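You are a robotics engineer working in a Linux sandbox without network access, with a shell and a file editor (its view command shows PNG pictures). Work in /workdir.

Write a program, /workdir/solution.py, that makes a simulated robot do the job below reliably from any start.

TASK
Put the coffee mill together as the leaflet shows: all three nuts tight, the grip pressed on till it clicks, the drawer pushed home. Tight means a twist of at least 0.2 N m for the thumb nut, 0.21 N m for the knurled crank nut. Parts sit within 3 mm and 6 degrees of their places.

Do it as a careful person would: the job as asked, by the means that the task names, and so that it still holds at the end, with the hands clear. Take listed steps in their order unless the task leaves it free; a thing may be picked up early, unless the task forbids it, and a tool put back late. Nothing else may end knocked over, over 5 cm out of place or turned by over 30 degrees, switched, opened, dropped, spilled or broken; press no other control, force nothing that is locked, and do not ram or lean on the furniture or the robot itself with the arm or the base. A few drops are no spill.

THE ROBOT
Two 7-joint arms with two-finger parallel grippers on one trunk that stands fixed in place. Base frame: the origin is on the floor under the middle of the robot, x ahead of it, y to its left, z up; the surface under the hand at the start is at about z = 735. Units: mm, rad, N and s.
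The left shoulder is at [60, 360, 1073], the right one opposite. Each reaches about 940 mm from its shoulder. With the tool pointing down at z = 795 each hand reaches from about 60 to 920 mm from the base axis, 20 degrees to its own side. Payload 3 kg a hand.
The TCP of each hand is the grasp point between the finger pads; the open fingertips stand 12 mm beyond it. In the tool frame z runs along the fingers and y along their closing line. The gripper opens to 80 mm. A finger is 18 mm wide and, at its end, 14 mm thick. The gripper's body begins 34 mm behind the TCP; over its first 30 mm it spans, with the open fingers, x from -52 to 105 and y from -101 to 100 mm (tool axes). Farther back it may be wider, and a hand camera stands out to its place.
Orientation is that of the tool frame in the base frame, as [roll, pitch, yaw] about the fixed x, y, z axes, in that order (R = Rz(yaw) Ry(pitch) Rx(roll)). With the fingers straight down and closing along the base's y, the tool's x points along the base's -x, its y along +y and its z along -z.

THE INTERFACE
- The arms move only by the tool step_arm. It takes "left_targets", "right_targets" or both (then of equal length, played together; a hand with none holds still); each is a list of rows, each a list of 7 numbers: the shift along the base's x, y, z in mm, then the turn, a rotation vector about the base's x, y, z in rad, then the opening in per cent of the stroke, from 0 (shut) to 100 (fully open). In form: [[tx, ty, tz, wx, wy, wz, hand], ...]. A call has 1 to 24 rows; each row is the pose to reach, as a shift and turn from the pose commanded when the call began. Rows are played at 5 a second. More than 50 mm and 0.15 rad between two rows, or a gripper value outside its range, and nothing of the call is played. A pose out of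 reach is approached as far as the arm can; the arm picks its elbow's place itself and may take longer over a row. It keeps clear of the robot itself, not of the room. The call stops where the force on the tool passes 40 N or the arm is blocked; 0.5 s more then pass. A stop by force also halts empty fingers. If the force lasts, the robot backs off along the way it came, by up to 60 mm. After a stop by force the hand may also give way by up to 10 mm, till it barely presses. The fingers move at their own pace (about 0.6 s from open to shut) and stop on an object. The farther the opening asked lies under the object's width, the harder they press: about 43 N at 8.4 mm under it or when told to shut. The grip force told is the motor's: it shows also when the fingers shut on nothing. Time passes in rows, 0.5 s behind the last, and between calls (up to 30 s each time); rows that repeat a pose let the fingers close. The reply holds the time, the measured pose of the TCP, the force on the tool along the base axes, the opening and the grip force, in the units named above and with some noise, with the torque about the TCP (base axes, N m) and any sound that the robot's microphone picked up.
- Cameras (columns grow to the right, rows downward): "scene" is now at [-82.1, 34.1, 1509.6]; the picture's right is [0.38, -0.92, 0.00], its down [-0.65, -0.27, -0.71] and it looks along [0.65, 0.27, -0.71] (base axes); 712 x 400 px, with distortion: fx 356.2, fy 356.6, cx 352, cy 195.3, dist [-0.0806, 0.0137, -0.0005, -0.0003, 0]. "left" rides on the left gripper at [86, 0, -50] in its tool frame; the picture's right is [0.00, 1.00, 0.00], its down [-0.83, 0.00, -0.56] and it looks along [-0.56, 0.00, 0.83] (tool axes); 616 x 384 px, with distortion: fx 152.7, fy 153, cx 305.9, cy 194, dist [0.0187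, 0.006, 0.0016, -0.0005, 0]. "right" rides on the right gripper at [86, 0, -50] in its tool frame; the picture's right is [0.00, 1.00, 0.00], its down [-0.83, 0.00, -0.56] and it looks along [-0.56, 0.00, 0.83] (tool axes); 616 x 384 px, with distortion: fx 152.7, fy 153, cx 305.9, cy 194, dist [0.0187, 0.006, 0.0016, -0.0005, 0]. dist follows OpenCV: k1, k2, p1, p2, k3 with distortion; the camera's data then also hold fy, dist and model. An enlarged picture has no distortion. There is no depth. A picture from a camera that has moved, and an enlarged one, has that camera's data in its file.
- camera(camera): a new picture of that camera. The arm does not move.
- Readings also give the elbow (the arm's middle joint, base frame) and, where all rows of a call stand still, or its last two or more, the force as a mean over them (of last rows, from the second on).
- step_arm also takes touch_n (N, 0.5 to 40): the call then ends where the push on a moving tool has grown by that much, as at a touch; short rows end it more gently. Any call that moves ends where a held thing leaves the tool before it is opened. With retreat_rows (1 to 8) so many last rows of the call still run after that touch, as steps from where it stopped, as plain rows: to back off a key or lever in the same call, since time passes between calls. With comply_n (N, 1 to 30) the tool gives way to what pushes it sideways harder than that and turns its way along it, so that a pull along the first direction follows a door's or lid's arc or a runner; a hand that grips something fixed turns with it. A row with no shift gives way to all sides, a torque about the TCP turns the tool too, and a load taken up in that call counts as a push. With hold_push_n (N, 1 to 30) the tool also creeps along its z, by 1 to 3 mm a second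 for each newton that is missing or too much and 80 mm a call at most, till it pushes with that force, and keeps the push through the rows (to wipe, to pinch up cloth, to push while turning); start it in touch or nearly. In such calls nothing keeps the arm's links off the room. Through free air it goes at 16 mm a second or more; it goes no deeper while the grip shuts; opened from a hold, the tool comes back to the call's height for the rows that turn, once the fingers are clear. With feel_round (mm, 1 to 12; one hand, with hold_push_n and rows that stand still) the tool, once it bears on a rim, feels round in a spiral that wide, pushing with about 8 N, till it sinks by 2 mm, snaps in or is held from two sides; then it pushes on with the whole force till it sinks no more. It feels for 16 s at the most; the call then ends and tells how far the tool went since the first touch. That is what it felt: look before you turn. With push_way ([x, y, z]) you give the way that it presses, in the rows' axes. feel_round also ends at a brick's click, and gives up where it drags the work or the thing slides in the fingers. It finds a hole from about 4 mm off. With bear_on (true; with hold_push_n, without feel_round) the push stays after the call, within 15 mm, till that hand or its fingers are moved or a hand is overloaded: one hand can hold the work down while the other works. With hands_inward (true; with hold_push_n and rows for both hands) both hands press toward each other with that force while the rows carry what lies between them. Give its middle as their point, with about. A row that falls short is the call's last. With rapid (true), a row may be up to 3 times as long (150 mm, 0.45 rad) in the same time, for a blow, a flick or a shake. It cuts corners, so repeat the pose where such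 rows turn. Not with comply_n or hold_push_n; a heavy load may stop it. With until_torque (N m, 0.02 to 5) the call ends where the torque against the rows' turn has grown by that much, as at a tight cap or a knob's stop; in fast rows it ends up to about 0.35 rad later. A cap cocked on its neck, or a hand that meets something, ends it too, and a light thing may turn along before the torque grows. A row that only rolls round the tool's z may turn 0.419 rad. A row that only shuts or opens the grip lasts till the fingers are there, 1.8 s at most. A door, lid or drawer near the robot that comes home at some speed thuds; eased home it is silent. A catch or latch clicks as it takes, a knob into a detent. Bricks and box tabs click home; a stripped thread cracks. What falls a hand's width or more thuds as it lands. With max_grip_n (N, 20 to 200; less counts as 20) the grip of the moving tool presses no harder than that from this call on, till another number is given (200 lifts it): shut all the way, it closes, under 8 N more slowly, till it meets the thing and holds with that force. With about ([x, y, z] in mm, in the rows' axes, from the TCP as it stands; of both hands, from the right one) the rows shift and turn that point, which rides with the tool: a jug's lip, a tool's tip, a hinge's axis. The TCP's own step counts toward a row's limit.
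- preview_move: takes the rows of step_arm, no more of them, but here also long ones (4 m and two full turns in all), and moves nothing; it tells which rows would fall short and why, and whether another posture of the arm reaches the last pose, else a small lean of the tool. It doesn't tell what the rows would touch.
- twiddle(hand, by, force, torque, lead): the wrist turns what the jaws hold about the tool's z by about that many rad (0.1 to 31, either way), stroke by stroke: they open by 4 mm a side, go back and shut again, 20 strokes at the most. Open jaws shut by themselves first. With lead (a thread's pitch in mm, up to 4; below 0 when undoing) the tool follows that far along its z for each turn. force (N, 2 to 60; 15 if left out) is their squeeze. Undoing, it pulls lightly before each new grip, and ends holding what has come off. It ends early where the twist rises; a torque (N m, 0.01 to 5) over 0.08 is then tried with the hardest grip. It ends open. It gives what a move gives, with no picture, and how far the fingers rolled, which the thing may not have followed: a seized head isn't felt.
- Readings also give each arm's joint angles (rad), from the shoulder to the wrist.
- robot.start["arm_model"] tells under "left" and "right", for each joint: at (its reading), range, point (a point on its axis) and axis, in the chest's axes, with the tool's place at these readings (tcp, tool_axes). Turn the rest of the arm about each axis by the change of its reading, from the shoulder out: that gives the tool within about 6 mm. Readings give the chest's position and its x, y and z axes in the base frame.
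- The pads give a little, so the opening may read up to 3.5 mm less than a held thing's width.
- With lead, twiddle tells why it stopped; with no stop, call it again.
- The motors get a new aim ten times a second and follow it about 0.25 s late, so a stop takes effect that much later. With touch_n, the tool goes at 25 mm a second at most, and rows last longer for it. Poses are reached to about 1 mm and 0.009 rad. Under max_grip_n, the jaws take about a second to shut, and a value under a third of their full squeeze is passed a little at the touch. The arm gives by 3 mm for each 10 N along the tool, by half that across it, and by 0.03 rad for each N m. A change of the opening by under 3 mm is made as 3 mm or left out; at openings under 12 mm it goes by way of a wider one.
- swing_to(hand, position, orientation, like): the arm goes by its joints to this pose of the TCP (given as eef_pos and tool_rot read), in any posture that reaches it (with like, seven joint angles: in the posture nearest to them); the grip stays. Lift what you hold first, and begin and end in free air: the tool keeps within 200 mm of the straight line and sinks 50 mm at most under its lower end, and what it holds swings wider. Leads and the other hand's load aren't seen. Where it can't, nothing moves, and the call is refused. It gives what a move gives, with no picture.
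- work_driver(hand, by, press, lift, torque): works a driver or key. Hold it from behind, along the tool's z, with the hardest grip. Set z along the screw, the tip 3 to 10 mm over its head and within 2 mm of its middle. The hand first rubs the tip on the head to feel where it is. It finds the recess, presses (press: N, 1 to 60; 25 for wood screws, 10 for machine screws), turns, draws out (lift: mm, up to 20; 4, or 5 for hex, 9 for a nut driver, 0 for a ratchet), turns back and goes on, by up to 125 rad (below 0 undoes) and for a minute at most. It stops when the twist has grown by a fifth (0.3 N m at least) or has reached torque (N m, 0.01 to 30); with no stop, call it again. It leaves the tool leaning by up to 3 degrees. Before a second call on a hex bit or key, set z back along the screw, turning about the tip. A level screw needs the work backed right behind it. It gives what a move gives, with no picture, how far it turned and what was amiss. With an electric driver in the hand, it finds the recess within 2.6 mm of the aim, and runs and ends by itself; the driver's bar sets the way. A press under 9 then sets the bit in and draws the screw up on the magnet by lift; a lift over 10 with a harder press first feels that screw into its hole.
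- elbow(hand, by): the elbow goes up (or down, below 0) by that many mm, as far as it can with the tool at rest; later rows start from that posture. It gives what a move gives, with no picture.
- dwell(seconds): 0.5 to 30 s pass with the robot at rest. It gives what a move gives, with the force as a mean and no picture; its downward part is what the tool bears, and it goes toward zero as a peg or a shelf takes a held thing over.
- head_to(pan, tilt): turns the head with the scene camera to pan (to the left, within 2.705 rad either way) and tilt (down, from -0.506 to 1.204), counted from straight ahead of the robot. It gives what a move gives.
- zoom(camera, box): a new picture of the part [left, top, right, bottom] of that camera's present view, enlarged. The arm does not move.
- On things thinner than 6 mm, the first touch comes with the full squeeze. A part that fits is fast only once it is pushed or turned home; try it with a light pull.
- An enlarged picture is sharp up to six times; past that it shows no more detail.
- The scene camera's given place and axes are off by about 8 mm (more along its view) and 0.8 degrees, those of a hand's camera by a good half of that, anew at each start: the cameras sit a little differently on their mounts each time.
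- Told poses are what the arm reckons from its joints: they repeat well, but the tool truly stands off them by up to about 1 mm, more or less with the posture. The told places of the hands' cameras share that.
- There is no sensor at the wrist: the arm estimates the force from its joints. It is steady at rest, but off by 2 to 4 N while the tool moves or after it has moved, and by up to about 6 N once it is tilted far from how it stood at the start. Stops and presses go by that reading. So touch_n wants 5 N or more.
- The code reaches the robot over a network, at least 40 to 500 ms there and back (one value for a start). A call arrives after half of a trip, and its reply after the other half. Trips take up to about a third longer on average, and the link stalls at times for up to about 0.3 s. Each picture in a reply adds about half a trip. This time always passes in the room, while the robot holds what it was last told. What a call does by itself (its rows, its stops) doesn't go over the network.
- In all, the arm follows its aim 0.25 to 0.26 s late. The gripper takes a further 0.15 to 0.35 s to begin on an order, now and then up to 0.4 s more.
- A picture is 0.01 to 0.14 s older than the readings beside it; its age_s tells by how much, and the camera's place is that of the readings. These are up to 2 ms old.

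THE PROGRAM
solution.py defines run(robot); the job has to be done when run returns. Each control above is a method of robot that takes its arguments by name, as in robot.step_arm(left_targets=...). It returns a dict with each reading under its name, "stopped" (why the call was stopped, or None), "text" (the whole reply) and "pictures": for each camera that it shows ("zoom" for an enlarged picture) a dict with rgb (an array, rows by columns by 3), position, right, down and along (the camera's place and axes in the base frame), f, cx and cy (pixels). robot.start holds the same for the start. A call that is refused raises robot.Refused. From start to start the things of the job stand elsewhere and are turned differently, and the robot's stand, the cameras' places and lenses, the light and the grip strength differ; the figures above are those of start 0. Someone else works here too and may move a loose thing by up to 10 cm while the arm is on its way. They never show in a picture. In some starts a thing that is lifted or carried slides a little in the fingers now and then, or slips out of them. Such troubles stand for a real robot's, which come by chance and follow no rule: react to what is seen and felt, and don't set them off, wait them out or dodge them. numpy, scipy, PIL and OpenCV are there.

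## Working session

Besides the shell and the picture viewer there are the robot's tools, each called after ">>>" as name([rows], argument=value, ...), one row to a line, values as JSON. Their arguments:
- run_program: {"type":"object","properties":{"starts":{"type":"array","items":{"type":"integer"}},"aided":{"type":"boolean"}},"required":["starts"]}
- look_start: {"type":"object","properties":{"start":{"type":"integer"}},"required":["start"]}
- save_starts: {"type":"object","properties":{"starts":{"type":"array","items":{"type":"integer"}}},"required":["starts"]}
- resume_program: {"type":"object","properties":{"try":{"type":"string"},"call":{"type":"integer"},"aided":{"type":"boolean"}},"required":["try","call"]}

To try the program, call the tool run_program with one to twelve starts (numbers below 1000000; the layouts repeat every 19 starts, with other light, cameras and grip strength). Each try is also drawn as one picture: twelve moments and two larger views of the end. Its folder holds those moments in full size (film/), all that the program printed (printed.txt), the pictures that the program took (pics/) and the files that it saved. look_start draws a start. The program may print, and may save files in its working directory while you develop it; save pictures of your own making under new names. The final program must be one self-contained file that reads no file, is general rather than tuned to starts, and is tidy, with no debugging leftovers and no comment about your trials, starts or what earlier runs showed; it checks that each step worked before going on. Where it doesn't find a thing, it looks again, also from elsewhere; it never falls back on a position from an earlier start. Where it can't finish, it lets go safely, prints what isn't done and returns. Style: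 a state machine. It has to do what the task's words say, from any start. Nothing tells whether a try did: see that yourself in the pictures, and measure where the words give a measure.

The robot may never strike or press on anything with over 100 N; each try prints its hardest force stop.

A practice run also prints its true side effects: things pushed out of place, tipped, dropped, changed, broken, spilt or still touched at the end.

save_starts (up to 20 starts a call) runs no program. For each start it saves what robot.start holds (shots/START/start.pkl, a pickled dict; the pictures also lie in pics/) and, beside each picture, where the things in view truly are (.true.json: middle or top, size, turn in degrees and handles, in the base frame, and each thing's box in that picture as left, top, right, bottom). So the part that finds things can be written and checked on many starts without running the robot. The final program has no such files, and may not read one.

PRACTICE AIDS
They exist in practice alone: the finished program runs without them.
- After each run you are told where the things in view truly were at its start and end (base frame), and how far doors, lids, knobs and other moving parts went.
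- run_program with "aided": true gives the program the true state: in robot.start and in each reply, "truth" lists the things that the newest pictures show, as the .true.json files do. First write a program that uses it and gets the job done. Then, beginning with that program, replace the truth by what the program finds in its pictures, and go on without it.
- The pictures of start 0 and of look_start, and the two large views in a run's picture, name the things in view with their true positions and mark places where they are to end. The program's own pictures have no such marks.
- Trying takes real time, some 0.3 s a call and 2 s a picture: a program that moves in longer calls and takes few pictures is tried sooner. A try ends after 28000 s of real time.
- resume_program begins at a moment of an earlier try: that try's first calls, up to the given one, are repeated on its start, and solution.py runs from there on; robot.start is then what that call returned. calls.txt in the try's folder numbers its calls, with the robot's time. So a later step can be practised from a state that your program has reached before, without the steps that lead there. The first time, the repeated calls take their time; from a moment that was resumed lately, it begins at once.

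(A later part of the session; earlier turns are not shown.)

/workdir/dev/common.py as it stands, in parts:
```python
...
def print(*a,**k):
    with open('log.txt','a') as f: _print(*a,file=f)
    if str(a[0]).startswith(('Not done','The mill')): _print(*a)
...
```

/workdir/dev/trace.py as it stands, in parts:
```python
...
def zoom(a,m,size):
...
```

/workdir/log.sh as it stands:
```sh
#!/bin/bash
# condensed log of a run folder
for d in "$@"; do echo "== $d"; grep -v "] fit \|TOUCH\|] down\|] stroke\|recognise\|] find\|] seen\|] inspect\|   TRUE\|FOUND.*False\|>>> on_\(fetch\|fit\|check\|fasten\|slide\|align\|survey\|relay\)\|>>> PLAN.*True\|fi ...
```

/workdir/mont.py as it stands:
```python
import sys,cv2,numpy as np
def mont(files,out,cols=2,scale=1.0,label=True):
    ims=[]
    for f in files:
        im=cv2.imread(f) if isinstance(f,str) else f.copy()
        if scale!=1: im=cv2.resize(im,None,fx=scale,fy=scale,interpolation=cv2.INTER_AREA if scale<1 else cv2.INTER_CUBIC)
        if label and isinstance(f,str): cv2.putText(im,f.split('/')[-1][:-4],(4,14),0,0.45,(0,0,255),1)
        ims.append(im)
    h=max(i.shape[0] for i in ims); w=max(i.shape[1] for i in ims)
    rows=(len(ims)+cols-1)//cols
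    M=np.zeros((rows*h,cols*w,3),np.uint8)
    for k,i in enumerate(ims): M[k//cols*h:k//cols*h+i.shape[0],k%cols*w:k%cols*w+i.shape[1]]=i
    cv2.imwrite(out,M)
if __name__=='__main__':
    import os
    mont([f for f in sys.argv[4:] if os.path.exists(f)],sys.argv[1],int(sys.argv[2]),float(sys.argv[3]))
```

>>> run_program(starts=[19,20,21,23,24,25], aided=true)

```text
start 19: the program ran to its end; ended at 1675 s after 716 calls; force stops 0; side effects: cmill bridge on the floor; cmill bridge was dropped, not set down; picture: runs/035_start19/film.png
truly, at the start (base frame, mm): coffee mill case middle [547.0, 468.0, 808.0], turned 179.0 degrees; ring burr middle [541.0, 595.0, 748.0], turned 174.0 degrees; burr spindle middle [636.0, 631.0, 804.0], turned -102.0 degrees; brass mill hopper middle [619.0, 771.0, 757.0], turned 122.0 degrees; bearing bridge middle [416.0, 692.0, 740.0], turned -78.0 degrees; mill crank middle [684.0, 20.0, 748.0], turned -81.0 degrees; wooden mill drawer middle [700.0, 383.0, 754.0], turned -179.0 degrees; thumb nut middle [536.0, 314.0, 742.0], turned 99.0 degrees; thumb nut middle [506.0, 114.0, 742.0], turned -45.0 degrees; knurled crank nut middle [610.0, 280.0, 745.0], turned -130.0 degrees; crank grip middle [571.0, 121.0, 752.0], turned 9.0 degrees; spindle block middle [636.0, 631.0, 742.0], turned -102.0 degrees; table down button middle [345.0, -3.0, 692.0], slid to -0.0 (shut 0.0, open 2.0); table up button middle [345.0, 40.0, 692.0], slid to -0.0 (shut 0.0, open 2.0)
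truly, at the end (base frame, mm): coffee mill case middle [546.0, 468.0, 808.0], turned 178.0 degrees; ring burr middle [546.0, 468.0, 814.0], turned 178.0 degrees; burr spindle middle [546.0, 469.0, 852.0], turned -93.0 degrees; brass mill hopper middle [547.0, 486.0, 845.0], turned 133.0 degrees; bearing bridge middle [171.0, 369.0, 5.0], turned -33.0 degrees; mill crank middle [684.0, 20.0, 748.0], turned -81.0 degrees; wooden mill drawer middle [700.0, 383.0, 754.0], turned -179.0 degrees; thumb nut middle [536.0, 314.0, 742.0], turned 99.0 degrees; thumb nut middle [505.0, 114.0, 742.0], turned -45.0 degrees; knurled crank nut middle [610.0, 280.0, 745.0], turned -130.0 degrees; crank grip middle [571.0, 121.0, 752.0], turned 9.0 degrees
truly, parts that move: table down button slides from 0 (shut) to 2 (open) mm: -0 at the start, -0 to -0 on the way, -0 at the end; table up button slides from 0 (shut) to 2 (open) mm: -0 at the start, -0 to -0 on the way, -0 at the end; sit-stand table top slides from 0 (shut) to 400 (open) mm: -0 at the start, -0 to -0 on the way, -0 at the end
Not done: bridge, thumb1, thumb2, crank, knurled, grip, drawer

start 20: the program ran to its end; ended at 1204 s after 550 calls; force stops 0; side effects: none; picture: runs/035_start20/film.png
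truly, at the start (base frame, mm): coffee mill case middle [788.0, 288.0, 808.0], turned -103.0 degrees; ring burr middle [669.0, 590.0, 748.0], turned -47.0 degrees; burr spindle middle [551.0, 479.0, 804.0], turned -87.0 degrees; brass mill hopper middle [588.0, 759.0, 757.0], turned -167.0 degrees; bearing bridge middle [473.0, 698.0, 740.0], turned 64.0 degrees; mill crank middle [544.0, 190.0, 748.0], turned 0.0 degrees; wooden mill drawer middle [561.0, 332.0, 754.0], turned -71.0 degrees; thumb nut middle [460.0, 69.0, 742.0], turned -16.0 degrees; thumb nut middle [469.0, -88.0, 742.0], turned 136.0 degrees; knurled crank nut middle [652.0, 36.0, 745.0], turned 165.0 degrees; crank grip middle [594.0, -65.0, 752.0], turned -109.0 degrees; spindle block middle [551.0, 479.0, 742.0], turned -87.0 degrees; table up button middle [395.0, -60.0, 692.0], slid to -0.0 (shut 0.0, open 2.0); table down button middle [395.0, -103.0, 692.0], slid to -0.0 (shut 0.0, open 2.0)
truly, at the end (base frame, mm): coffee mill case middle [788.0, 287.0, 808.0], turned -104.0 degrees; ring burr middle [788.0, 287.0, 814.0], turned -104.0 degrees; burr spindle middle [787.0, 287.0, 852.0], turned -119.0 degrees; brass mill hopper middle [788.0, 287.0, 837.0], turned -175.0 degrees; bearing bridge middle [788.0, 287.0, 866.0], turned -104.0 degrees; mill crank middle [776.0, 247.0, 904.0], turned -106.0 degrees; wooden mill drawer middle [766.0, 293.0, 766.0], turned -104.0 degrees; thumb nut middle [773.0, 229.0, 878.0], turned 3.0 degrees; thumb nut middle [802.0, 345.0, 878.0], turned 167.0 degrees; knurled crank nut middle [787.0, 285.0, 913.0], turned 179.0 degrees; crank grip middle [764.0, 206.0, 915.0], turned -74.0 degrees
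truly, parts that move: table up button slides from 0 (shut) to 2 (open) mm: -0 at the start, -0 to -0 on the way, -0 at the end; table down button slides from 0 (shut) to 2 (open) mm: -0 at the start, -0 to -0 on the way, -0 at the end; sit-stand table top slides from 0 (shut) to 400 (open) mm: -0 at the start, -0 to -0 on the way, -0 at the end
The mill is put together.

start 21: the program ran to its end; ended at 1444 s after 610 calls; force stops 0; side effects: none; picture: runs/035_start21/film.png
truly, at the start (base frame, mm): coffee mill case middle [626.0, 311.0, 808.0], turned -163.0 degrees; ring burr middle [459.0, 700.0, 748.0], turned 71.0 degrees; burr spindle middle [654.0, 555.0, 804.0], turned -89.0 degrees; brass mill hopper middle [611.0, 743.0, 757.0], turned 163.0 degrees; bearing bridge middle [479.0, 548.0, 740.0], turned 78.0 degrees; mill crank middle [637.0, -55.0, 748.0], turned -12.0 degrees; wooden mill drawer middle [436.0, 376.0, 754.0], turned 177.0 degrees; thumb nut middle [584.0, 64.0, 742.0], turned 51.0 degrees; thumb nut middle [718.0, 156.0, 742.0], turned -121.0 degrees; knurled crank nut middle [396.0, 183.0, 745.0], turned 21.0 degrees; crank grip middle [458.0, 85.0, 752.0], turned -107.0 degrees; table up button middle [345.0, -10.0, 692.0], slid to -0.0 (shut 0.0, open 2.0); table down button middle [345.0, -53.0, 692.0], slid to -0.0 (shut 0.0, open 2.0)
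truly, at the end (base frame, mm): coffee mill case middle [625.0, 312.0, 808.0], turned -163.0 degrees; ring burr middle [625.0, 312.0, 814.0], turned 17.0 degrees; burr spindle middle [625.0, 311.0, 852.0], turned -84.0 degrees; brass mill hopper middle [625.0, 312.0, 837.0], turned 147.0 degrees; bearing bridge middle [625.0, 312.0, 866.0], turned -163.0 degrees; mill crank middle [586.0, 301.0, 904.0], turned -165.0 degrees; wooden mill drawer middle [619.0, 333.0, 766.0], turned -163.0 degrees; thumb nut middle [683.0, 329.0, 878.0], turned 82.0 degrees; thumb nut middle [568.0, 294.0, 878.0], turned -153.0 degrees; knurled crank nut middle [624.0, 311.0, 913.0], turned -102.0 degrees; crank grip middle [545.0, 290.0, 917.0], turned -89.0 degrees
truly, parts that move: table up button slides from 0 (shut) to 2 (open) mm: -0 at the start, -0 to -0 on the way, -0 at the end; table down button slides from 0 (shut) to 2 (open) mm: -0 at the start, -0 to -0 on the way, -0 at the end; sit-stand table top slides from 0 (shut) to 400 (open) mm: -0 at the start, -0 to -0 on the way, -0 at the end
The mill is put together.

start 23: the program ran to its end; ended at 1337 s after 546 calls; force stops 0; side effects: none; picture: runs/035_start23/film.png
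truly, at the start (base frame, mm): coffee mill case middle [671.0, 388.0, 808.0], turned 26.0 degrees; ring burr middle [537.0, 253.0, 748.0], turned 6.0 degrees; burr spindle middle [631.0, 594.0, 804.0], turned -106.0 degrees; brass mill hopper middle [493.0, 560.0, 757.0], turned -102.0 degrees; bearing bridge middle [558.0, 744.0, 740.0], turned 34.0 degrees; mill crank middle [709.0, 45.0, 748.0], turned 163.0 degrees; wooden mill drawer middle [789.0, 208.0, 754.0], turned -87.0 degrees; thumb nut middle [495.0, 426.0, 742.0], turned 124.0 degrees; thumb nut middle [495.0, -91.0, 742.0], turned -87.0 degrees; knurled crank nut middle [550.0, 149.0, 745.0], turned -94.0 degrees; crank grip middle [451.0, 302.0, 752.0], turned -98.0 degrees; spindle block middle [631.0, 594.0, 742.0], turned -106.0 degrees; table up button middle [395.0, -60.0, 692.0], slid to -0.0 (shut 0.0, open 2.0); table down button middle [395.0, -103.0, 692.0], slid to -0.0 (shut 0.0, open 2.0)
truly, at the end (base frame, mm): coffee mill case middle [670.0, 387.0, 808.0], turned 26.0 degrees; ring burr middle [670.0, 387.0, 814.0], turned -153.0 degrees; burr spindle middle [671.0, 387.0, 852.0], turned -164.0 degrees; brass mill hopper middle [670.0, 387.0, 837.0], turned -165.0 degrees; bearing bridge middle [670.0, 387.0, 866.0], turned 26.0 degrees; mill crank middle [707.0, 404.0, 904.0], turned 25.0 degrees; wooden mill drawer middle [680.0, 367.0, 766.0], turned 26.0 degrees; thumb nut middle [616.0, 360.0, 878.0], turned 121.0 degrees; thumb nut middle [724.0, 413.0, 878.0], turned -43.0 degrees; knurled crank nut middle [672.0, 387.0, 913.0], turned 179.0 degrees; crank grip middle [746.0, 422.0, 916.0], turned -73.0 degrees
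truly, parts that move: table up button slides from 0 (shut) to 2 (open) mm: -0 at the start, -0 to -0 on the way, -0 at the end; table down button slides from 0 (shut) to 2 (open) mm: -0 at the start, -0 to -0 on the way, -0 at the end; sit-stand table top slides from 0 (shut) to 400 (open) mm: -0 at the start, -0 to -0 on the way, -0 at the end
The mill is put together.

start 24: the program ran to its end; ended at 1831 s after 801 calls; force stops 0; side effects: none; picture: runs/035_start24/film.png
truly, at the start (base frame, mm): coffee mill case middle [685.0, 387.0, 808.0], turned -92.0 degrees; ring burr middle [726.0, 540.0, 748.0], turned -13.0 degrees; burr spindle middle [595.0, 522.0, 804.0], turned -93.0 degrees; brass mill hopper middle [469.0, 489.0, 757.0], turned -124.0 degrees; bearing bridge middle [602.0, 698.0, 740.0], turned 23.0 degrees; mill crank middle [643.0, 154.0, 748.0], turned -58.0 degrees; wooden mill drawer middle [487.0, 358.0, 754.0], turned 79.0 degrees; thumb nut middle [505.0, -12.0, 742.0], turned -130.0 degrees; thumb nut middle [544.0, 247.0, 742.0], turned -57.0 degrees; knurled crank nut middle [725.0, -81.0, 745.0], turned -129.0 degrees; crank grip middle [608.0, 12.0, 752.0], turned -84.0 degrees; table up button middle [395.0, -60.0, 692.0], slid to -0.0 (shut 0.0, open 2.0); spindle block middle [595.0, 522.0, 742.0], turned -93.0 degrees; table down button middle [395.0, -103.0, 692.0], slid to -0.0 (shut 0.0, open 2.0)
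truly, at the end (base frame, mm): coffee mill case middle [683.0, 387.0, 808.0], turned -94.0 degrees; ring burr middle [684.0, 387.0, 814.0], turned 86.0 degrees; burr spindle middle [683.0, 387.0, 852.0], turned -105.0 degrees; brass mill hopper middle [683.0, 387.0, 837.0], turned 156.0 degrees; bearing bridge middle [683.0, 387.0, 866.0], turned -94.0 degrees; mill crank middle [680.0, 347.0, 904.0], turned -95.0 degrees; wooden mill drawer middle [661.0, 388.0, 766.0], turned -94.0 degrees; thumb nut middle [679.0, 327.0, 878.0], turned -120.0 degrees; thumb nut middle [687.0, 447.0, 878.0], turned -15.0 degrees; knurled crank nut middle [683.0, 386.0, 913.0], turned 101.0 degrees; crank grip middle [676.0, 305.0, 917.0], turned -62.0 degrees
truly, parts that move: table up button slides from 0 (shut) to 2 (open) mm: -0 at the start, -0 to -0 on the way, -0 at the end; table down button slides from 0 (shut) to 2 (open) mm: -0 at the start, -0 to -0 on the way, -0 at the end; sit-stand table top slides from 0 (shut) to 400 (open) mm: -0 at the start, -0 to -0 on the way, -0 at the end
The mill is put together.

start 25: the program ran to its end; ended at 1454 s after 585 calls; force stops 0; side effects: none; picture: runs/035_start25/film.png
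truly, at the start (base frame, mm): coffee mill case middle [614.0, 419.0, 808.0], turned -174.0 degrees; ring burr middle [608.0, 585.0, 748.0], turned -79.0 degrees; burr spindle middle [522.0, 588.0, 804.0], turned -93.0 degrees; brass mill hopper middle [410.0, 524.0, 757.0], turned -64.0 degrees; bearing bridge middle [629.0, 722.0, 740.0], turned 103.0 degrees; mill crank middle [446.0, 226.0, 748.0], turned -79.0 degrees; wooden mill drawer middle [667.0, 229.0, 754.0], turned -139.0 degrees; thumb nut middle [549.0, 273.0, 742.0], turned -19.0 degrees; thumb nut middle [464.0, 101.0, 742.0], turned 62.0 degrees; knurled crank nut middle [428.0, 423.0, 745.0], turned -33.0 degrees; crank grip middle [633.0, 51.0, 752.0], turned 125.0 degrees; spindle block middle [522.0, 588.0, 742.0], turned -93.0 degrees; table up button middle [345.0, -10.0, 692.0], slid to -0.0 (shut 0.0, open 2.0)
truly, at the end (base frame, mm): coffee mill case middle [616.0, 421.0, 808.0], turned -177.0 degrees; ring burr middle [617.0, 421.0, 814.0], turned 3.0 degrees; burr spindle middle [616.0, 420.0, 852.0], turned -97.0 degrees; brass mill hopper middle [618.0, 421.0, 837.0], turned -62.0 degrees; bearing bridge middle [616.0, 421.0, 866.0], turned -177.0 degrees; mill crank middle [575.0, 419.0, 904.0], turned -177.0 degrees; wooden mill drawer middle [615.0, 443.0, 766.0], turned -177.0 degrees; thumb nut middle [676.0, 424.0, 878.0], turned -73.0 degrees; thumb nut middle [556.0, 418.0, 878.0], turned 90.0 degrees; knurled crank nut middle [614.0, 420.0, 913.0], turned -161.0 degrees; crank grip middle [532.0, 417.0, 916.0], turned 153.0 degrees
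truly, parts that move: table up button slides from 0 (shut) to 2 (open) mm: -0 at the start, -0 to -0 on the way, -0 at the end; table down button slides from 0 (shut) to 2 (open) mm: -0 at the start, -0 to -0 on the way, -0 at the end; sit-stand table top slides from 0 (shut) to 400 (open) mm: -0 at the start, -0 to -0 on the way, -0 at the end
The mill is put together.
```

```bash
cd /workdir; N=30 ./log.sh runs/035_start{19,20,21,23,24,25}
```

```text
== runs/035_start19
>>> PLAN ring 4.9 left False [ 0.  0. 27.] yaw 75.00 tilt [0. 0.]
>>> PLAN ring 5.1 left False [ 0.  0. 27.] yaw -105.00 tilt [0. 0.]
   ! 147 step_arm ['stopped in row 3 (left hand): the held thing left the tool; the commanded pose is now the measured one']
fetch: the left arm did not arrive (stopped in row 3 (left hand): the held thing left the tool; the commanded pose is now the measured one)
>>> on_recover bridge t 292.6 w 0.0 call 147
>>> on_search bridge t 298.2 w 10.0 call 149
   SPOT 154 bridge [416.14 691.87] TRUE [([421.0, 694.0, 740.0], -80.0, 0)]
   SPOTTED True [421.01 694.84 734.4 ] yaw 100.57 tilt [ 0.   -0.01] [421.01 694.84 739.6 ]
fetch: the bridge is not where it was
>>> on_recover bridge t 338.6 w 36.5 call 162
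>>> on_search bridge t 345.1 w 46.5 call 164
   SPOT 169 bridge [421.29 694.69] TRUE [([418.0, 601.0, 740.0], -80.0, 0)]
   SPOTTED True [418.25 601.26 734.55] yaw 100.50 tilt [0.01 0.  ] [418.25 601.26 739.75]
fit: the case is not where it was
>>> on_recover bridge t 496.0 w 21.5 call 249
>>> on_search bridge t 501.7 w 21.5 call 250
fit: the case is not where it was
>>> on_recover bridge t 656.5 w 21.5 call 324
>>> on_search bridge t 662.1 w 21.5 call 325
fit: the case is not where it was
>>> on_recover bridge t 768.5 w 21.2 call 369
>>> on_search bridge t 773.9 w 21.2 call 370
fit: the case is not where it was
>>> on_recover bridge t 876.3 w 21.2 call 413
>>> on_search bridge t 881.5 w 21.2 call 414
fit: the case is not where it was
>>> on_recover bridge t 984.1 w 21.2 call 457
>>> on_search bridge t 989.0 w 21.2 call 458
fit: the case is not where it was
>>> on_recover bridge t 1092.0 w 21.2 call 499
== runs/035_start20
   [467] crank off 29.7 [785.71 287.46 891.14] yaw -133.58 tilt [0.03 1.31]
   [476] crank off 1.4 [786.61 287.31 890.99] yaw -105.42 tilt [0.   0.57]
   [509] pressed 13 [ 1.7 -2.7  2.1] True [-0.99 -0.02  0.58] yaw -0.12 tilt [-0.56 -0.3 ]
   [537] pushed 7 [-0.71  0.55 -0.51] yaw 0.37 tilt [-0.12  0.07]
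   [546] crank off 1.0 [786.86 287.28 890.95] yaw -104.75 tilt [-0.01  5.78]
>>> on_finish None t 1189.0 w 40.9 call 546
The mill is put together.
== runs/035_start21
fetch: the hopper is not where it was
>>> on_recover hopper t 176.7 w 20.2 call 94
>>> on_search hopper t 182.5 w 30.1 call 96
   SPOT 101 hopper [610.57 742.14] TRUE [([559.0, 737.0, 757.0], 163.0, 0)]
   SPOTTED True [559.08 737.38 734.95] yaw -0.01 tilt [-0.02 -0.05] [559.07 737.39 757.45]
   [506] crank off -42.0 [624.11 310.54 890.63] yaw -121.09 tilt [0.08 0.49]
   [515] crank off -0.4 [623.91 311.34 890.63] yaw -162.51 tilt [-0.15  0.83]
   [542] pressed 13 [-1.5  0.5  5.6] True [-0.58 -0.56  1.55] yaw -0.10 tilt [-0.29 -0.05]
   [570] pushed 7 [-0.7  -0.31  0.  ] yaw 0.20 tilt [0.17 0.06]
   [579] crank off -2.5 [624.57 311.89 890.61] yaw -160.20 tilt [-0.23  5.61]
   [588] crank off 3.4 [624.29 310.65 890.63] yaw -166.38 tilt [-0.12 -0.11]
   [597] crank off -3.2 [624.99 311.37 890.73] yaw -159.75 tilt [-0.18  5.58]
   [606] crank off 1.4 [623.48 309.92 890.68] yaw -164.53 tilt [-0.13  1.32]
>>> on_finish None t 1428.3 w 40.9 call 606
The mill is put together.
== runs/035_start23
   [450] crank off 141.7 [669.67 386.07 890.33] yaw -115.36 tilt [ 0.04 -0.21]
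   [460] crank off -0.5 [669.73 386.86 890.4 ] yaw 26.51 tilt [-0.1   0.12]
   [487] pressed 13 [-0.1  1.1  2.9] True [0.3  0.68 1.37] yaw -0.32 tilt [ 0.16 -0.42]
>>> PLAN drawer 5.4 left False [ 0. 35. 30.] yaw 90.00 tilt [0. 0.]
   [533] pushed 7 [-0.08 -0.22 -0.33] yaw -0.21 tilt [-0.32 -0.12]
   [542] crank off 0.5 [669.43 387.62 890.56] yaw 25.92 tilt [-0.12 -0.24]
>>> on_finish None t 1321.0 w 41.0 call 542
The mill is put together.
== runs/035_start24
>>> PLAN ring 4.4 left False [ 0.  0. 27.] yaw 120.00 tilt [0. 0.]
check: the crank is not in its seat
>>> on_recover crank t 1010.7 w 30.7 call 428
>>> on_search crank t 1015.7 w 40.6 call 430
>>> PLAN knurled 4.6 right False [ 0.  0. 16.] yaw 75.00 tilt [0. 0.]
   [677] crank off 29.0 [683.42 385.24 890.38] yaw -122.98 tilt [0.03 0.13]
   [686] crank off -0.3 [683.14 386.23 890.62] yaw -93.56 tilt [-0.01 -0.32]
   [713] pressed 13 [-0.1 -0.5  2.6] True [-1.07  0.24  1.15] yaw -0.02 tilt [-0.49 -0.4 ]
>>> PLAN drawer 2.3 left False [ 0. 12. 30.] yaw -90.00 tilt [0. 0.]
   ! 729 step_arm ['heard: thud', 'stopped in row 8 (left hand): the held thing left the tool; the commanded pose is now the measured one']
relay: the left arm did not arrive (stopped in row 8 (left hand): the held thing left the tool; the commanded pose is now the measured one)
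>>> on_recover drawer t 1635.8 w 0.0 call 729
>>> on_search drawer t 1639.2 w 9.9 call 731
   SPOT 737 drawer [517.46 172.32] TRUE [([535.0, 245.0, 754.0], 127.0, 0)]
   SPOTTED True [559.9  262.73 734.4 ] yaw 126.55 tilt [ 0.02 -0.02] [534.69 244.03 753.71]
>>> PLAN drawer 2.3 left False [ 0. 35. 30.] yaw 90.00 tilt [0. 0.]
   [779] pushed 7 [ 0.92  0.   -0.76] yaw 0.33 tilt [-0.41 -0.59]
   [788] crank off -5.7 [684.03 386.16 891.13] yaw -88.30 tilt [-0.05  3.63]
   [797] crank off -0.2 [684.33 386.41 891.18] yaw -93.63 tilt [-0.08  4.33]
>>> on_finish None t 1814.2 w 41.2 call 797
The mill is put together.
== runs/035_start25
fetch: the thumb is not where it was
>>> on_recover thumb1 t 225.0 w 41.4 call 121
>>> on_search thumb1 t 231.3 w 51.5 call 123
   SPOT 128 thumb1 [549.26 273.29] TRUE [([477.0, 291.0, 742.0], -19.0, 0), ([464.0, 101.0, 742.0], 62.0, 0)]
   SPOTTED True [477.44 291.29 734.56] yaw 0.06 tilt [ 0.01 -0.  ] [477.44 291.29 742.06]
fasten: the robot refused: row 1 steps farther than a row can; nothing moved
>>> on_recover knurled t 996.0 w 41.2 call 386
   [491] crank off -56.7 [616.29 420.41 890.86] yaw -119.96 tilt [-0.02  0.8 ]
   [500] crank off -1.1 [614.54 421.85 891.07] yaw -175.48 tilt [0.02 0.22]
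   [527] pressed 13 [ 1.6 -2.3  2. ] True [ 0.27 -0.07  1.81] yaw -0.17 tilt [-0.13 -0.13]
   [555] pushed 7 [-0.55 -0.23  0.41] yaw 0.00 tilt [-0.09  0.03]
fasten: the drawer is not in its seat
>>> on_recover drawer t 1378.2 w 79.9 call 560
>>> on_search drawer t 1386.4 w 79.9 call 562
   [572] pushed 7 [ 0.33 -0.18  0.09] yaw 0.21 tilt [-0.21 -0.09]
   [581] crank off -1.6 [614.56 421.3  890.67] yaw -175.12 tilt [0.06 6.2 ]
>>> on_finish None t 1433.4 w 41.0 call 581
The mill is put together.
```

```bash
cd /workdir && awk '/on_fit hopper/,/on_search bridge t 501/' runs/035_start19/log.txt | grep -v "recognise\|TOUCH" | grep "down\|>>>\|TRUE\|seen\|fit x\|inspect\|!" | cut -c1-150 | awk '/down/{n++; if(n%3!=1) next} {print}' | head -70; tail -12 runs/035_start19/log.txt | cut -c1-200; grep "left the tool" runs/035_start19/log.txt | cut -c1-100
```

```text
>>> on_fit hopper t 239.6 w 5.5 call 125
   [128] fit x [545.88 468.5  735.05] yaw 178.46 tilt [-0.12 -0.13] share 0.72 | moved [0.46 0.64 0.21] yaw -0.28 tilt [-0.04  0.  ]
   [133] down 0 [ 0.67 -0.43  1.73] yaw -0.27 tilt [ 0.07 -0.01]
   [134] seen [ 0.67 -0.43  1.73] yaw -0.27 tilt [ 0.07 -0.01]
>>> on_check hopper t 269.8 w 14.5 call 136
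   [137] fit x [546.27 468.66 735.19] yaw 179.37 tilt [-0.12 -0.14] share 0.46 | moved [-0.39 -0.17  0.13] yaw 0.91 tilt [ 0.   -0.02]
   [137] fit x [546.07 468.74 735.42] yaw 179.32 tilt [-0.12 -0.17] share 0.50 | moved [ 0.21 -0.08  0.23] yaw -0.04 tilt [-0.   -0.03]
   [137] fit x [546.71 468.57 735.19] yaw 178.42 tilt [-0.11 -0.15] share 0.66 | moved [ 0.67 -0.05  0.13] yaw -0.04 tilt [ 0.   -0.03]
   [137] fit x [546.64 468.58 735.2 ] yaw 178.52 tilt [-0.12 -0.15] share 0.65 | moved [ 0.73 -0.08  0.15] yaw -2.23 tilt [-0.   -0.02]
   [138] inspect hopper 0.64 [-0.05  0.18 -1.38] yaw -0.26 tilt [1.11 0.56]
   TRUE [([546.0, 467.0, 837.0], 77.0, 0)] case [([547.0, 468.0, 808.0], 179.0, 0)] crank [([684.0, 20.0, 748.0], -81.0, 0)]
>>> PLAN bridge 3.7 left True [ 0.  0. 15.] yaw 180.00 tilt [0. 0.]
>>> on_fetch bridge t 269.8 w 14.5 call 138
   ! 147 step_arm ['stopped in row 3 (left hand): the held thing left the tool; the commanded pose is now the measured one']
>>> on_recover bridge t 292.6 w 0.0 call 147
>>> on_search bridge t 298.2 w 10.0 call 149
   SPOT 154 bridge [416.14 691.87] TRUE [([421.0, 694.0, 740.0], -80.0, 0)]
>>> PLAN bridge 3.8 left True [ 0.  0. 15.] yaw 180.00 tilt [0. 0.]
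>>> on_fetch bridge t 325.9 w 80.0 call 157
>>> on_recover bridge t 338.6 w 36.5 call 162
>>> on_search bridge t 345.1 w 46.5 call 164
   SPOT 169 bridge [421.29 694.69] TRUE [([418.0, 601.0, 740.0], -80.0, 0)]
>>> PLAN bridge 3.7 left True [ 0.  0. 15.] yaw 180.00 tilt [0. 0.]
>>> on_fetch bridge t 370.7 w 80.0 call 172
>>> on_fit bridge t 391.2 w 21.5 call 182
   [185] fit x [545.85 467.69 735.23] yaw 177.78 tilt [-0.12 -0.15] share 0.67 | moved [0.83 0.9  0.04] yaw -0.64 tilt [-0.  0.]
   [185] fit x [545.84 467.69 735.26] yaw 177.73 tilt [-0.12 -0.15] share 0.67 | moved [0.01 0.   0.04] yaw -0.04 tilt [-0.  0.]
   [185] fit x [545.85 467.69 735.23] yaw 177.78 tilt [-0.12 -0.15] share 0.67 | moved [0.83 0.9  0.04] yaw -0.64 tilt [-0.  0.]
   [185] fit x [545.84 467.67 735.24] yaw 177.67 tilt [-0.11 -0.16] share 0.66 | moved [-0.59 -0.64  0.06] yaw 1.54 tilt [-0. -0.]
   [192] down 2 [-0.23 -1.11 28.55] yaw -0.08 tilt [ 0.03 -0.11]
   [198] down 5 [-0.61 -0.39 28.54] yaw -0.30 tilt [-0.26  0.52]
   [204] down 8 [-0.26 -0.01 28.25] yaw -0.19 tilt [ 0.03 -0.17]
   [210] down 1 [-0.4  -0.49 18.94] yaw 0.27 tilt [0.03 0.4 ]
   [216] down 4 [ 1.05 -1.18 19.94] yaw -0.13 tilt [-0.15 -0.11]
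   [222] down 7 [-0.58 -1.02 18.14] yaw 0.09 tilt [0.33 0.4 ]
   [228] down 3 [-0.64 -1.17 18.45] yaw 0.32 tilt [ 0.55 -0.17]
   [234] down 6 [-0.16 -0.62 18.74] yaw 0.10 tilt [-0.14  0.23]
   [240] down 9 [-0.26 -1.43 18.54] yaw 0.04 tilt [0.27 0.4 ]
   [246] seen [ 2.4  -2.32 20.98] yaw 0.10 tilt [ 0.01 -0.46]
   [249] fit x [546.87 468.52 735.21] yaw 178.54 tilt [-0.11 -0.15] share 0.43 | moved [-0.98 -0.86 -0.02] yaw 0.76 tilt [ 0.01 -0.  ]
   [249] fit x [547.03 468.54 735.2 ] yaw 178.61 tilt [-0.11 -0.15] share 0.43 | moved [-0.17 -0.02 -0.  ] yaw 0.07 tilt [0. 0.]
   [249] fit x [550.39 482.59 735.22] yaw -175.53 tilt [-0.13 -0.14] share 0.33 | moved [-0.03  0.11 -0.01] yaw -0.18 tilt [-0. -0.]
   [249] fit x [546.68 482.84 735.2 ] yaw -174.30 tilt [-0.14 -0.14] share 0.27 | moved [-0.84 -0.05 -0.02] yaw -1.24 tilt [ 0. -0.]
>>> on_recover bridge t 496.0 w 21.5 call 249
>>> on_search bridge t 501.7 w 21.5 call 250
   [695] fit x [473.   268.13 735.16] yaw 173.03 tilt [-0.08  0.02] share 0.14 | moved [-0.93  1.31  0.09] yaw 0.04 tilt [-0.01  0.01]
   [700] fit x [475.46 428.4  735.05] yaw -178.00 tilt [-0.05 -0.  ] share 0.20 | moved [-0.22  0.15 -0.03] yaw 0.42 tilt [ 0.02 -0.03]
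   [700] fit x [475.49 428.29 735.  ] yaw -179.46 tilt [-0.07  0.06] share 0.18 | moved [-0.25  0.24 -0.08] yaw 1.82 tilt [0.   0.03]
   [706] fit x [421.35 378.09 735.08] yaw 150.06 tilt [-0.1  -0.02] share 0.15 | moved [ 0.18 -0.53 -0.  ] yaw -0.01 tilt [-0.02 -0.  ]
   [706] fit x [420.22 378.74 735.07] yaw 150.12 tilt [-0.12 -0.01] share 0.15 | moved [ 1.46 -0.61 -0.01] yaw -2.82 tilt [-0.04  0.  ]
   [712] fit x [424.16 354.13 734.98] yaw 178.65 tilt [0.01 0.02] share 0.12 | moved [ 0.09 -0.59 -0.1 ] yaw -0.07 tilt [ 0.08 -0.01]
   [712] fit x [412.41 350.3  735.05] yaw 173.22 tilt [-0.04  0.02] share 0.11 | moved [-0.19  0.21 -0.03] yaw 0.23 tilt [0.03 0.  ]
   ! 713 step_arm ['heard: thud', 'stopped in row 11 (left hand): the held thing left the tool; the commanded pose is now the measured one']
search: the left arm did not arrive (stopped in row 11 (left hand): the held thing left the tool; the commanded pose is now the measured one)
>>> on_finish bridge t 1669.6 w 0.0 call 713
   ! 714 step_arm ['heard: thud, thud']
Not done: bridge, thumb1, thumb2, crank, knurled, grip, drawer
   ! 147 step_arm ['stopped in row 3 (left hand): the held thing left the tool; the commanded pose i
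fetch: the left arm did not arrive (stopped in row 3 (left hand): the held thing left the tool; the 
   ! 528 step_arm ['heard: thud', 'stopped in row 9 (left hand): the held thing left the tool; the c
search: the left arm did not arrive (stopped in row 9 (left hand): the held thing left the tool; the
   ! 578 step_arm ['heard: thud', 'stopped in row 7 (left hand): the held thing left the tool; the c
fit: the left arm did not arrive (stopped in row 7 (left hand): the held thing left the tool; the co
   ! 713 step_arm ['heard: thud', 'stopped in row 11 (left hand): the held thing left the tool; the 
search: the left arm did not arrive (stopped in row 11 (left hand): the held thing left the tool; th
```

```bash
cd /workdir && sed -n '/\[185\] fit x/,/\[249\] fit x/p' runs/035_start19/log.txt | grep -v "TOUCH\|fit x" | cut -c1-120 | awk 'NR<=30' ; cd runs/035_start19; python3 ../../mont.py /tmp/m.png 2 1.0 o185_x.jpg o246_bridge.jpg o249_x.jpg $(ls o*_end.jpg)
```

```text
   [188] down 0 [ 0.13 -0.1  29.05] yaw -0.08 tilt [ 0.03 -0.11]
   [190] down 1 [ 0.42  0.32 29.15] yaw -0.08 tilt [ 0.03 -0.11]
   [192] down 2 [-0.23 -1.11 28.55] yaw -0.08 tilt [ 0.03 -0.11]
   [194] down 3 [-0.78  0.53 29.15] yaw 0.33 tilt [-0.14  0.23]
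   [196] down 4 [ 1.13  0.37 29.15] yaw -0.19 tilt [ 0.14 -0.17]
   [198] down 5 [-0.61 -0.39 28.54] yaw -0.30 tilt [-0.26  0.52]
   [200] down 6 [ 0.74  0.18 29.15] yaw 0.21 tilt [ 0.26 -0.17]
   [202] down 7 [ 0.1  -0.43 28.85] yaw 0.21 tilt [-0.14  0.06]
   [204] down 8 [-0.26 -0.01 28.25] yaw -0.19 tilt [ 0.03 -0.17]
   [206] down 9 [ 0.43  0.21 28.75] yaw -0.19 tilt [ 0.03 -0.17]
   [208] down 10 [-0.7  -0.71 19.05] yaw 0.04 tilt [ 0.03 -0.  ]
   [210] down 1 [-0.4  -0.49 18.94] yaw 0.27 tilt [0.03 0.4 ]
   [212] down 2 [-0.31 -1.13 19.45] yaw -0.30 tilt [-0.09 -0.29]
   [214] down 3 [-0.76 -0.85 18.55] yaw 0.21 tilt [ 0.27 -0.12]
   [216] down 4 [ 1.05 -1.18 19.94] yaw -0.13 tilt [-0.15 -0.11]
   [218] down 5 [-1.17 -0.72 18.75] yaw 0.04 tilt [0.03 0.29]
   [220] down 6 [-0.39 -1.02 19.05] yaw 0.15 tilt [-0.09 -0.4 ]
   [222] down 7 [-0.58 -1.02 18.14] yaw 0.09 tilt [0.33 0.4 ]
   [224] down 1 [ 0.85 -1.92 19.74] yaw -0.19 tilt [-0.26  0.  ]
   [226] down 2 [-0.31 -2.36 19.44] yaw -0.19 tilt [-0.26 -0.11]
   [228] down 3 [-0.64 -1.17 18.45] yaw 0.32 tilt [ 0.55 -0.17]
   [230] down 4 [ 0.79 -2.09 19.74] yaw -0.19 tilt [-0.14  0.29]
   [232] down 5 [-0.53 -2.08 18.95] yaw -0.19 tilt [ 0.14 -0.46]
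   [234] down 6 [-0.16 -0.62 18.74] yaw 0.10 tilt [-0.14  0.23]
   [236] down 7 [ 0.2  -2.27 19.64] yaw 0.04 tilt [0.03 0.29]
   [238] down 8 [-0.48 -1.41 18.75] yaw 0.04 tilt [-0.03 -0.4 ]
   [240] down 9 [-0.26 -1.43 18.54] yaw 0.04 tilt [0.27 0.4 ]
   [242] down 10 [ 0.19 -2.67 19.74] yaw -0.07 tilt [-0.37 -0.06]
   [244] down 11 [-0.23 -0.56 18.85] yaw 0.04 tilt [0.14 0.11]
   [246] fit bridge [544.26 469.74 882.43] yaw 177.77 tilt [-0.15 -0.42] share 0.82 | moved [-0.07  0.03  0.15] yaw 0.07
```

View /tmp/m.png

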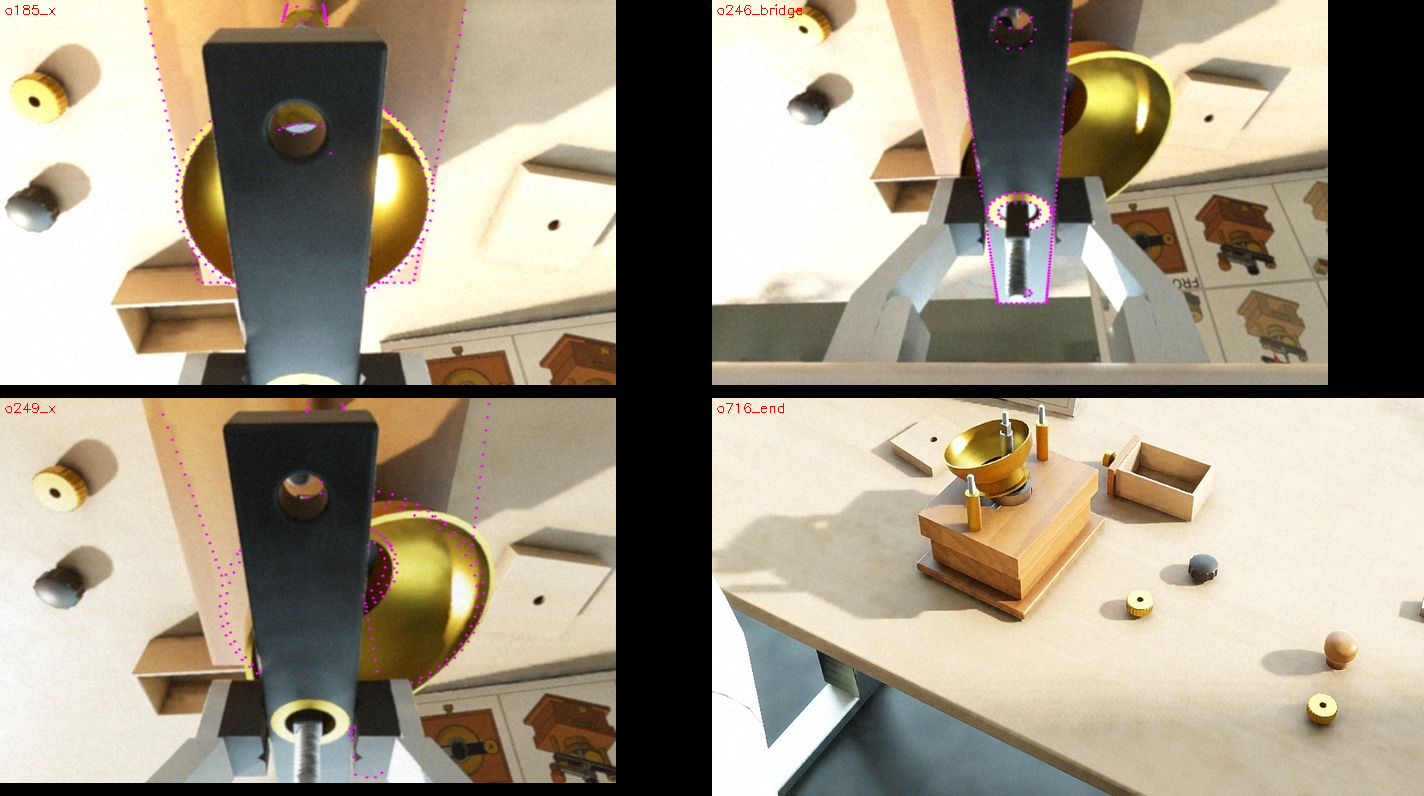

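```bash
cd /workdir && sed -n '/\[185\] fit x/,/\[249\] fit x/p' runs/035_start19/log.txt | grep "!" | cut -c1-110 | sed 's/stopped in row//; s/(left hand)//' | tr '\n' ' ' | cut -c1-2500; echo; grep "\[246\]\|\[184\]" runs/035_start19/log.txt | cut -c1-170; ls runs/035_start19/film | head -20; sed -n '186,248p' runs/035_start19/calls.txt | awk '{printf "%s ", $2}'
```

```text
   ! 188 step_arm [" 4 : TOUCH"]    ! 190 step_arm [" 5 : TOUCH"]    ! 192 step_arm [" 4 : TOUCH"]    ! 194 step_arm [" 5 : TOUCH"]    ! 196 step_arm [" 4 : TOUCH"]    ! 198 step_arm [" 6 : TOUCH"]    ! 200 step_arm [" 5 : TOUCH"]    ! 202 step_arm [" 5 : TOUCH"]    ! 204 step_arm [" 4 : TOUCH"]    ! 206 step_arm [" 5 : TOUCH"]    ! 208 step_arm [" 12 : TOUCH"]    ! 210 step_arm [" 6 : TOUCH"]    ! 212 step_arm [" 4 : TOUCH"]    ! 214 step_arm [" 6 : TOUCH"]    ! 216 step_arm [" 4 : TOUCH"]    ! 218 step_arm [" 6 : TOUCH"]    ! 220 step_arm [" 5 : TOUCH"]    ! 222 step_arm [" 6 : TOUCH"]    ! 224 step_arm [" 4 : TOUCH"]    ! 226 step_arm [" 5 : TOUCH"]    ! 228 step_arm [" 6 : TOUCH"]    ! 230 step_arm [" 4 : TOUCH"]    ! 232 step_arm [" 6 : TOUCH"]    ! 234 step_arm [" 5 : TOUCH"]    ! 236 step_arm [" 5 : TOUCH"]    ! 238 step_arm [" 5 : TOUCH"]    ! 240 step_arm [" 6 : TOUCH"]    ! 242 step_arm [" 4 : TOUCH"]    ! 244 step_arm [" 6 : TOUCH"] 

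   [184] fit bridge [547.07 467.46 922.89] yaw 178.37 tilt [-0.12 -0.33] share 0.77 | moved [-0.04 -0.05  0.12] yaw 0.04 tilt [0.   0.04]
   [184] fit bridge [545.56 467.59 923.88] yaw 178.22 tilt [-0.2  -0.55] share 0.89 | moved [ 1.47 -0.14  1.1 ] yaw -0.11 tilt [-0.09 -0.19]
   [246] fit bridge [544.26 469.74 882.43] yaw 177.77 tilt [-0.15 -0.42] share 0.82 | moved [-0.07  0.03  0.15] yaw 0.07 tilt [0.   0.02]
   [246] fit bridge [543.93 469.8  882.92] yaw 177.88 tilt [-0.1  -0.61] share 0.90 | moved [ 0.26 -0.01  0.64] yaw 0.17 tilt [ 0.05 -0.17]
   [246] seen [ 2.4  -2.32 20.98] yaw 0.10 tilt [ 0.01 -0.46]
00_0s.png
01_73s.png
02_118s.png
03_191s.png
04_268s.png
05_383s.png
06_533s.png
07_750s.png
08_979s.png
09_1229s.png
10_1446s.png
11_1675s.png
400.4 405.3 406.9 408.1 410.0 411.1 412.9 414.0 415.9 417.0 418.8 419.9 421.9 423.0 424.8 425.9 427.9 429.0 430.8 431.9 433.8 434.9 438.1 439.2 441.3 442.4 444.2 445.3 447.5 448.6 450.2 451.3 453.4 454.5 456.3 457.4 459.5 460.6 462.4 463.5 465.4 466.4 468.6 469.7 471.4 472.5 474.6 475.7 477.6 478.7 480.6 481.7 483.6 484.7 486.9 488.0 489.7 490.8 492.8 493.9 494.3 496.0 496.4 
```

```bash
cd /workdir && cat > solution.py <<'EOF'
import cv2
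def run(robot):
    r=robot.zoom(camera='left',box=[200,100,416,260]); cv2.imwrite('a.jpg',r['pictures']['zoom']['rgb'][...,::-1])
    print(robot.start['left_wrist_force'],[(t['name'][-8:],t['centre'],t['yaw'],t['tilt']) for t in r['truth'] if any(k in t['name'] for k in('case','ring','hopper','burr'))])
EOF
```

```text
(no output)
```

>>> resume_program(try="035_start19", call=222, aided=true)

```text
start 19: the program ran to its end; ended at 460 s after 1 calls; force stops 0; side effects: cmill hopper is still touched; cmill bridge is still touched; picture: runs/036_start19/film.png
truly, at the start (base frame, mm): coffee mill case middle [547.0, 468.0, 808.0], turned 179.0 degrees; ring burr middle [541.0, 595.0, 748.0], turned 174.0 degrees; burr spindle middle [636.0, 631.0, 804.0], turned -102.0 degrees; brass mill hopper middle [619.0, 771.0, 757.0], turned 122.0 degrees; bearing bridge middle [416.0, 692.0, 740.0], turned -78.0 degrees; mill crank middle [684.0, 20.0, 748.0], turned -81.0 degrees; wooden mill drawer middle [700.0, 383.0, 754.0], turned -179.0 degrees; thumb nut middle [536.0, 314.0, 742.0], turned 99.0 degrees; thumb nut middle [506.0, 114.0, 742.0], turned -45.0 degrees; knurled crank nut middle [610.0, 280.0, 745.0], turned -130.0 degrees; crank grip middle [571.0, 121.0, 752.0], turned 9.0 degrees; spindle block middle [636.0, 631.0, 742.0], turned -102.0 degrees; table down button middle [345.0, -3.0, 692.0], slid to -0.0 (shut 0.0, open 2.0); table up button middle [345.0, 40.0, 692.0], slid to -0.0 (shut 0.0, open 2.0)
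truly, at the end (base frame, mm): coffee mill case middle [547.0, 468.0, 808.0], turned 179.0 degrees; ring burr middle [547.0, 468.0, 814.0], turned 178.0 degrees; burr spindle middle [546.0, 468.0, 852.0], turned -92.0 degrees; brass mill hopper middle [548.0, 483.0, 846.0], turned 130.0 degrees; bearing bridge middle [546.0, 468.0, 886.0], turned -2.0 degrees; mill crank middle [684.0, 20.0, 748.0], turned -81.0 degrees; wooden mill drawer middle [700.0, 383.0, 754.0], turned -179.0 degrees; thumb nut middle [536.0, 314.0, 742.0], turned 99.0 degrees; thumb nut middle [506.0, 114.0, 742.0], turned -45.0 degrees; knurled crank nut middle [610.0, 280.0, 745.0], turned -130.0 degrees; crank grip middle [571.0, 121.0, 752.0], turned 9.0 degrees; spindle block middle [636.0, 631.0, 742.0], turned -102.0 degrees; sit-stand table top middle [696.0, 445.0, 688.0], slid to -0.0 (shut 0.0, open 400.0); coffee mill leaflet middle [825.0, 742.0, 868.0], turned -81.0 degrees
truly, parts that move: table down button slides from 0 (shut) to 2 (open) mm: -0 at the start, -0 to -0 on the way, -0 at the end; table up button slides from 0 (shut) to 2 (open) mm: -0 at the start, -0 to -0 on the way, -0 at the end; sit-stand table top slides from 0 (shut) to 400 (open) mm: -0 at the start, -0 to -0 on the way, -0 at the end
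[-0.7, -1.9, 4.3] [('ill case', [547.0, 468.0, 808.0], 179.0, 0), ('ing burr', [547.0, 468.0, 814.0], 178.0, 0), (' spindle', [546.0, 468.0, 852.0], -92.0, 0), ('l hopper', [548.0, 483.0, 846.0], 130.0, 19), ('g bridge', [546.0, 468.0, 886.0], -2.0, 1)]
```

>>> resume_program(try="035_start19", call=207, aided=true)

```text
start 19: the program ran to its end; ended at 436 s after 1 calls; force stops 0; side effects: cmill bridge is still touched; picture: runs/037_start19/film.png
truly, at the start (base frame, mm): coffee mill case middle [547.0, 468.0, 808.0], turned 179.0 degrees; ring burr middle [541.0, 595.0, 748.0], turned 174.0 degrees; burr spindle middle [636.0, 631.0, 804.0], turned -102.0 degrees; brass mill hopper middle [619.0, 771.0, 757.0], turned 122.0 degrees; bearing bridge middle [416.0, 692.0, 740.0], turned -78.0 degrees; mill crank middle [684.0, 20.0, 748.0], turned -81.0 degrees; wooden mill drawer middle [700.0, 383.0, 754.0], turned -179.0 degrees; thumb nut middle [536.0, 314.0, 742.0], turned 99.0 degrees; thumb nut middle [506.0, 114.0, 742.0], turned -45.0 degrees; knurled crank nut middle [610.0, 280.0, 745.0], turned -130.0 degrees; crank grip middle [571.0, 121.0, 752.0], turned 9.0 degrees; spindle block middle [636.0, 631.0, 742.0], turned -102.0 degrees; table down button middle [345.0, -3.0, 692.0], slid to -0.0 (shut 0.0, open 2.0); table up button middle [345.0, 40.0, 692.0], slid to -0.0 (shut 0.0, open 2.0)
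truly, at the end (base frame, mm): coffee mill case middle [547.0, 468.0, 808.0], turned 179.0 degrees; ring burr middle [547.0, 468.0, 814.0], turned 178.0 degrees; burr spindle middle [546.0, 468.0, 852.0], turned -92.0 degrees; brass mill hopper middle [549.0, 483.0, 845.0], turned 128.0 degrees; bearing bridge middle [546.0, 468.0, 898.0], turned -2.0 degrees; mill crank middle [684.0, 20.0, 748.0], turned -81.0 degrees; wooden mill drawer middle [700.0, 383.0, 754.0], turned -179.0 degrees; thumb nut middle [536.0, 314.0, 742.0], turned 99.0 degrees; thumb nut middle [506.0, 114.0, 742.0], turned -45.0 degrees; knurled crank nut middle [610.0, 280.0, 745.0], turned -130.0 degrees; crank grip middle [571.0, 121.0, 752.0], turned 9.0 degrees; spindle block middle [636.0, 631.0, 742.0], turned -102.0 degrees; sit-stand table top middle [696.0, 445.0, 688.0], slid to -0.0 (shut 0.0, open 400.0); coffee mill leaflet middle [825.0, 742.0, 868.0], turned -81.0 degrees
truly, parts that move: table down button slides from 0 (shut) to 2 (open) mm: -0 at the start, -0 to -0 on the way, -0 at the end; table up button slides from 0 (shut) to 2 (open) mm: -0 at the start, -0 to -0 on the way, -0 at the end; sit-stand table top slides from 0 (shut) to 400 (open) mm: -0 at the start, -0 to -0 on the way, -0 at the end
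[-0.1, -0.6, 2.1] [('ill case', [547.0, 468.0, 808.0], 179.0, 0), ('ing burr', [547.0, 468.0, 814.0], 178.0, 0), (' spindle', [546.0, 468.0, 852.0], -92.0, 0), ('l hopper', [549.0, 483.0, 845.0], 128.0, 20), ('g bridge', [546.0, 468.0, 898.0], -2.0, 1)]
```

>>> resume_program(try="035_start19", call=193, aided=true)

```text
start 19: the program ran to its end; ended at 415 s after 1 calls; force stops 0; side effects: cmill bridge is still touched; picture: runs/038_start19/film.png
truly, at the start (base frame, mm): coffee mill case middle [547.0, 468.0, 808.0], turned 179.0 degrees; ring burr middle [541.0, 595.0, 748.0], turned 174.0 degrees; burr spindle middle [636.0, 631.0, 804.0], turned -102.0 degrees; brass mill hopper middle [619.0, 771.0, 757.0], turned 122.0 degrees; bearing bridge middle [416.0, 692.0, 740.0], turned -78.0 degrees; mill crank middle [684.0, 20.0, 748.0], turned -81.0 degrees; wooden mill drawer middle [700.0, 383.0, 754.0], turned -179.0 degrees; thumb nut middle [536.0, 314.0, 742.0], turned 99.0 degrees; thumb nut middle [506.0, 114.0, 742.0], turned -45.0 degrees; knurled crank nut middle [610.0, 280.0, 745.0], turned -130.0 degrees; crank grip middle [571.0, 121.0, 752.0], turned 9.0 degrees; spindle block middle [636.0, 631.0, 742.0], turned -102.0 degrees; table down button middle [345.0, -3.0, 692.0], slid to -0.0 (shut 0.0, open 2.0); table up button middle [345.0, 40.0, 692.0], slid to -0.0 (shut 0.0, open 2.0)
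truly, at the end (base frame, mm): coffee mill case middle [547.0, 468.0, 808.0], turned 179.0 degrees; ring burr middle [546.0, 468.0, 814.0], turned 179.0 degrees; burr spindle middle [546.0, 468.0, 852.0], turned -92.0 degrees; brass mill hopper middle [546.0, 467.0, 837.0], turned 77.0 degrees; bearing bridge middle [546.0, 466.0, 898.0], turned -2.0 degrees; mill crank middle [684.0, 20.0, 748.0], turned -81.0 degrees; wooden mill drawer middle [700.0, 383.0, 754.0], turned -179.0 degrees; thumb nut middle [536.0, 314.0, 742.0], turned 99.0 degrees; thumb nut middle [506.0, 114.0, 742.0], turned -45.0 degrees; knurled crank nut middle [610.0, 280.0, 745.0], turned -130.0 degrees; crank grip middle [571.0, 121.0, 752.0], turned 9.0 degrees; spindle block middle [636.0, 631.0, 742.0], turned -102.0 degrees; sit-stand table top middle [696.0, 445.0, 688.0], slid to -0.0 (shut 0.0, open 400.0); coffee mill leaflet middle [825.0, 742.0, 868.0], turned -81.0 degrees
truly, parts that move: table down button slides from 0 (shut) to 2 (open) mm: -0 at the start, -0 to -0 on the way, -0 at the end; table up button slides from 0 (shut) to 2 (open) mm: -0 at the start, -0 to -0 on the way, -0 at the end; sit-stand table top slides from 0 (shut) to 400 (open) mm: -0 at the start, -0 to -0 on the way, -0 at the end
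[-0.2, -0.6, 0.8] [('ill case', [547.0, 468.0, 808.0], 179.0, 0), ('ing burr', [546.0, 468.0, 814.0], 179.0, 0), (' spindle', [546.0, 468.0, 852.0], -92.0, 0), ('l hopper', [546.0, 467.0, 837.0], 77.0, 0), ('g bridge', [546.0, 466.0, 898.0], -2.0, 0)]
```

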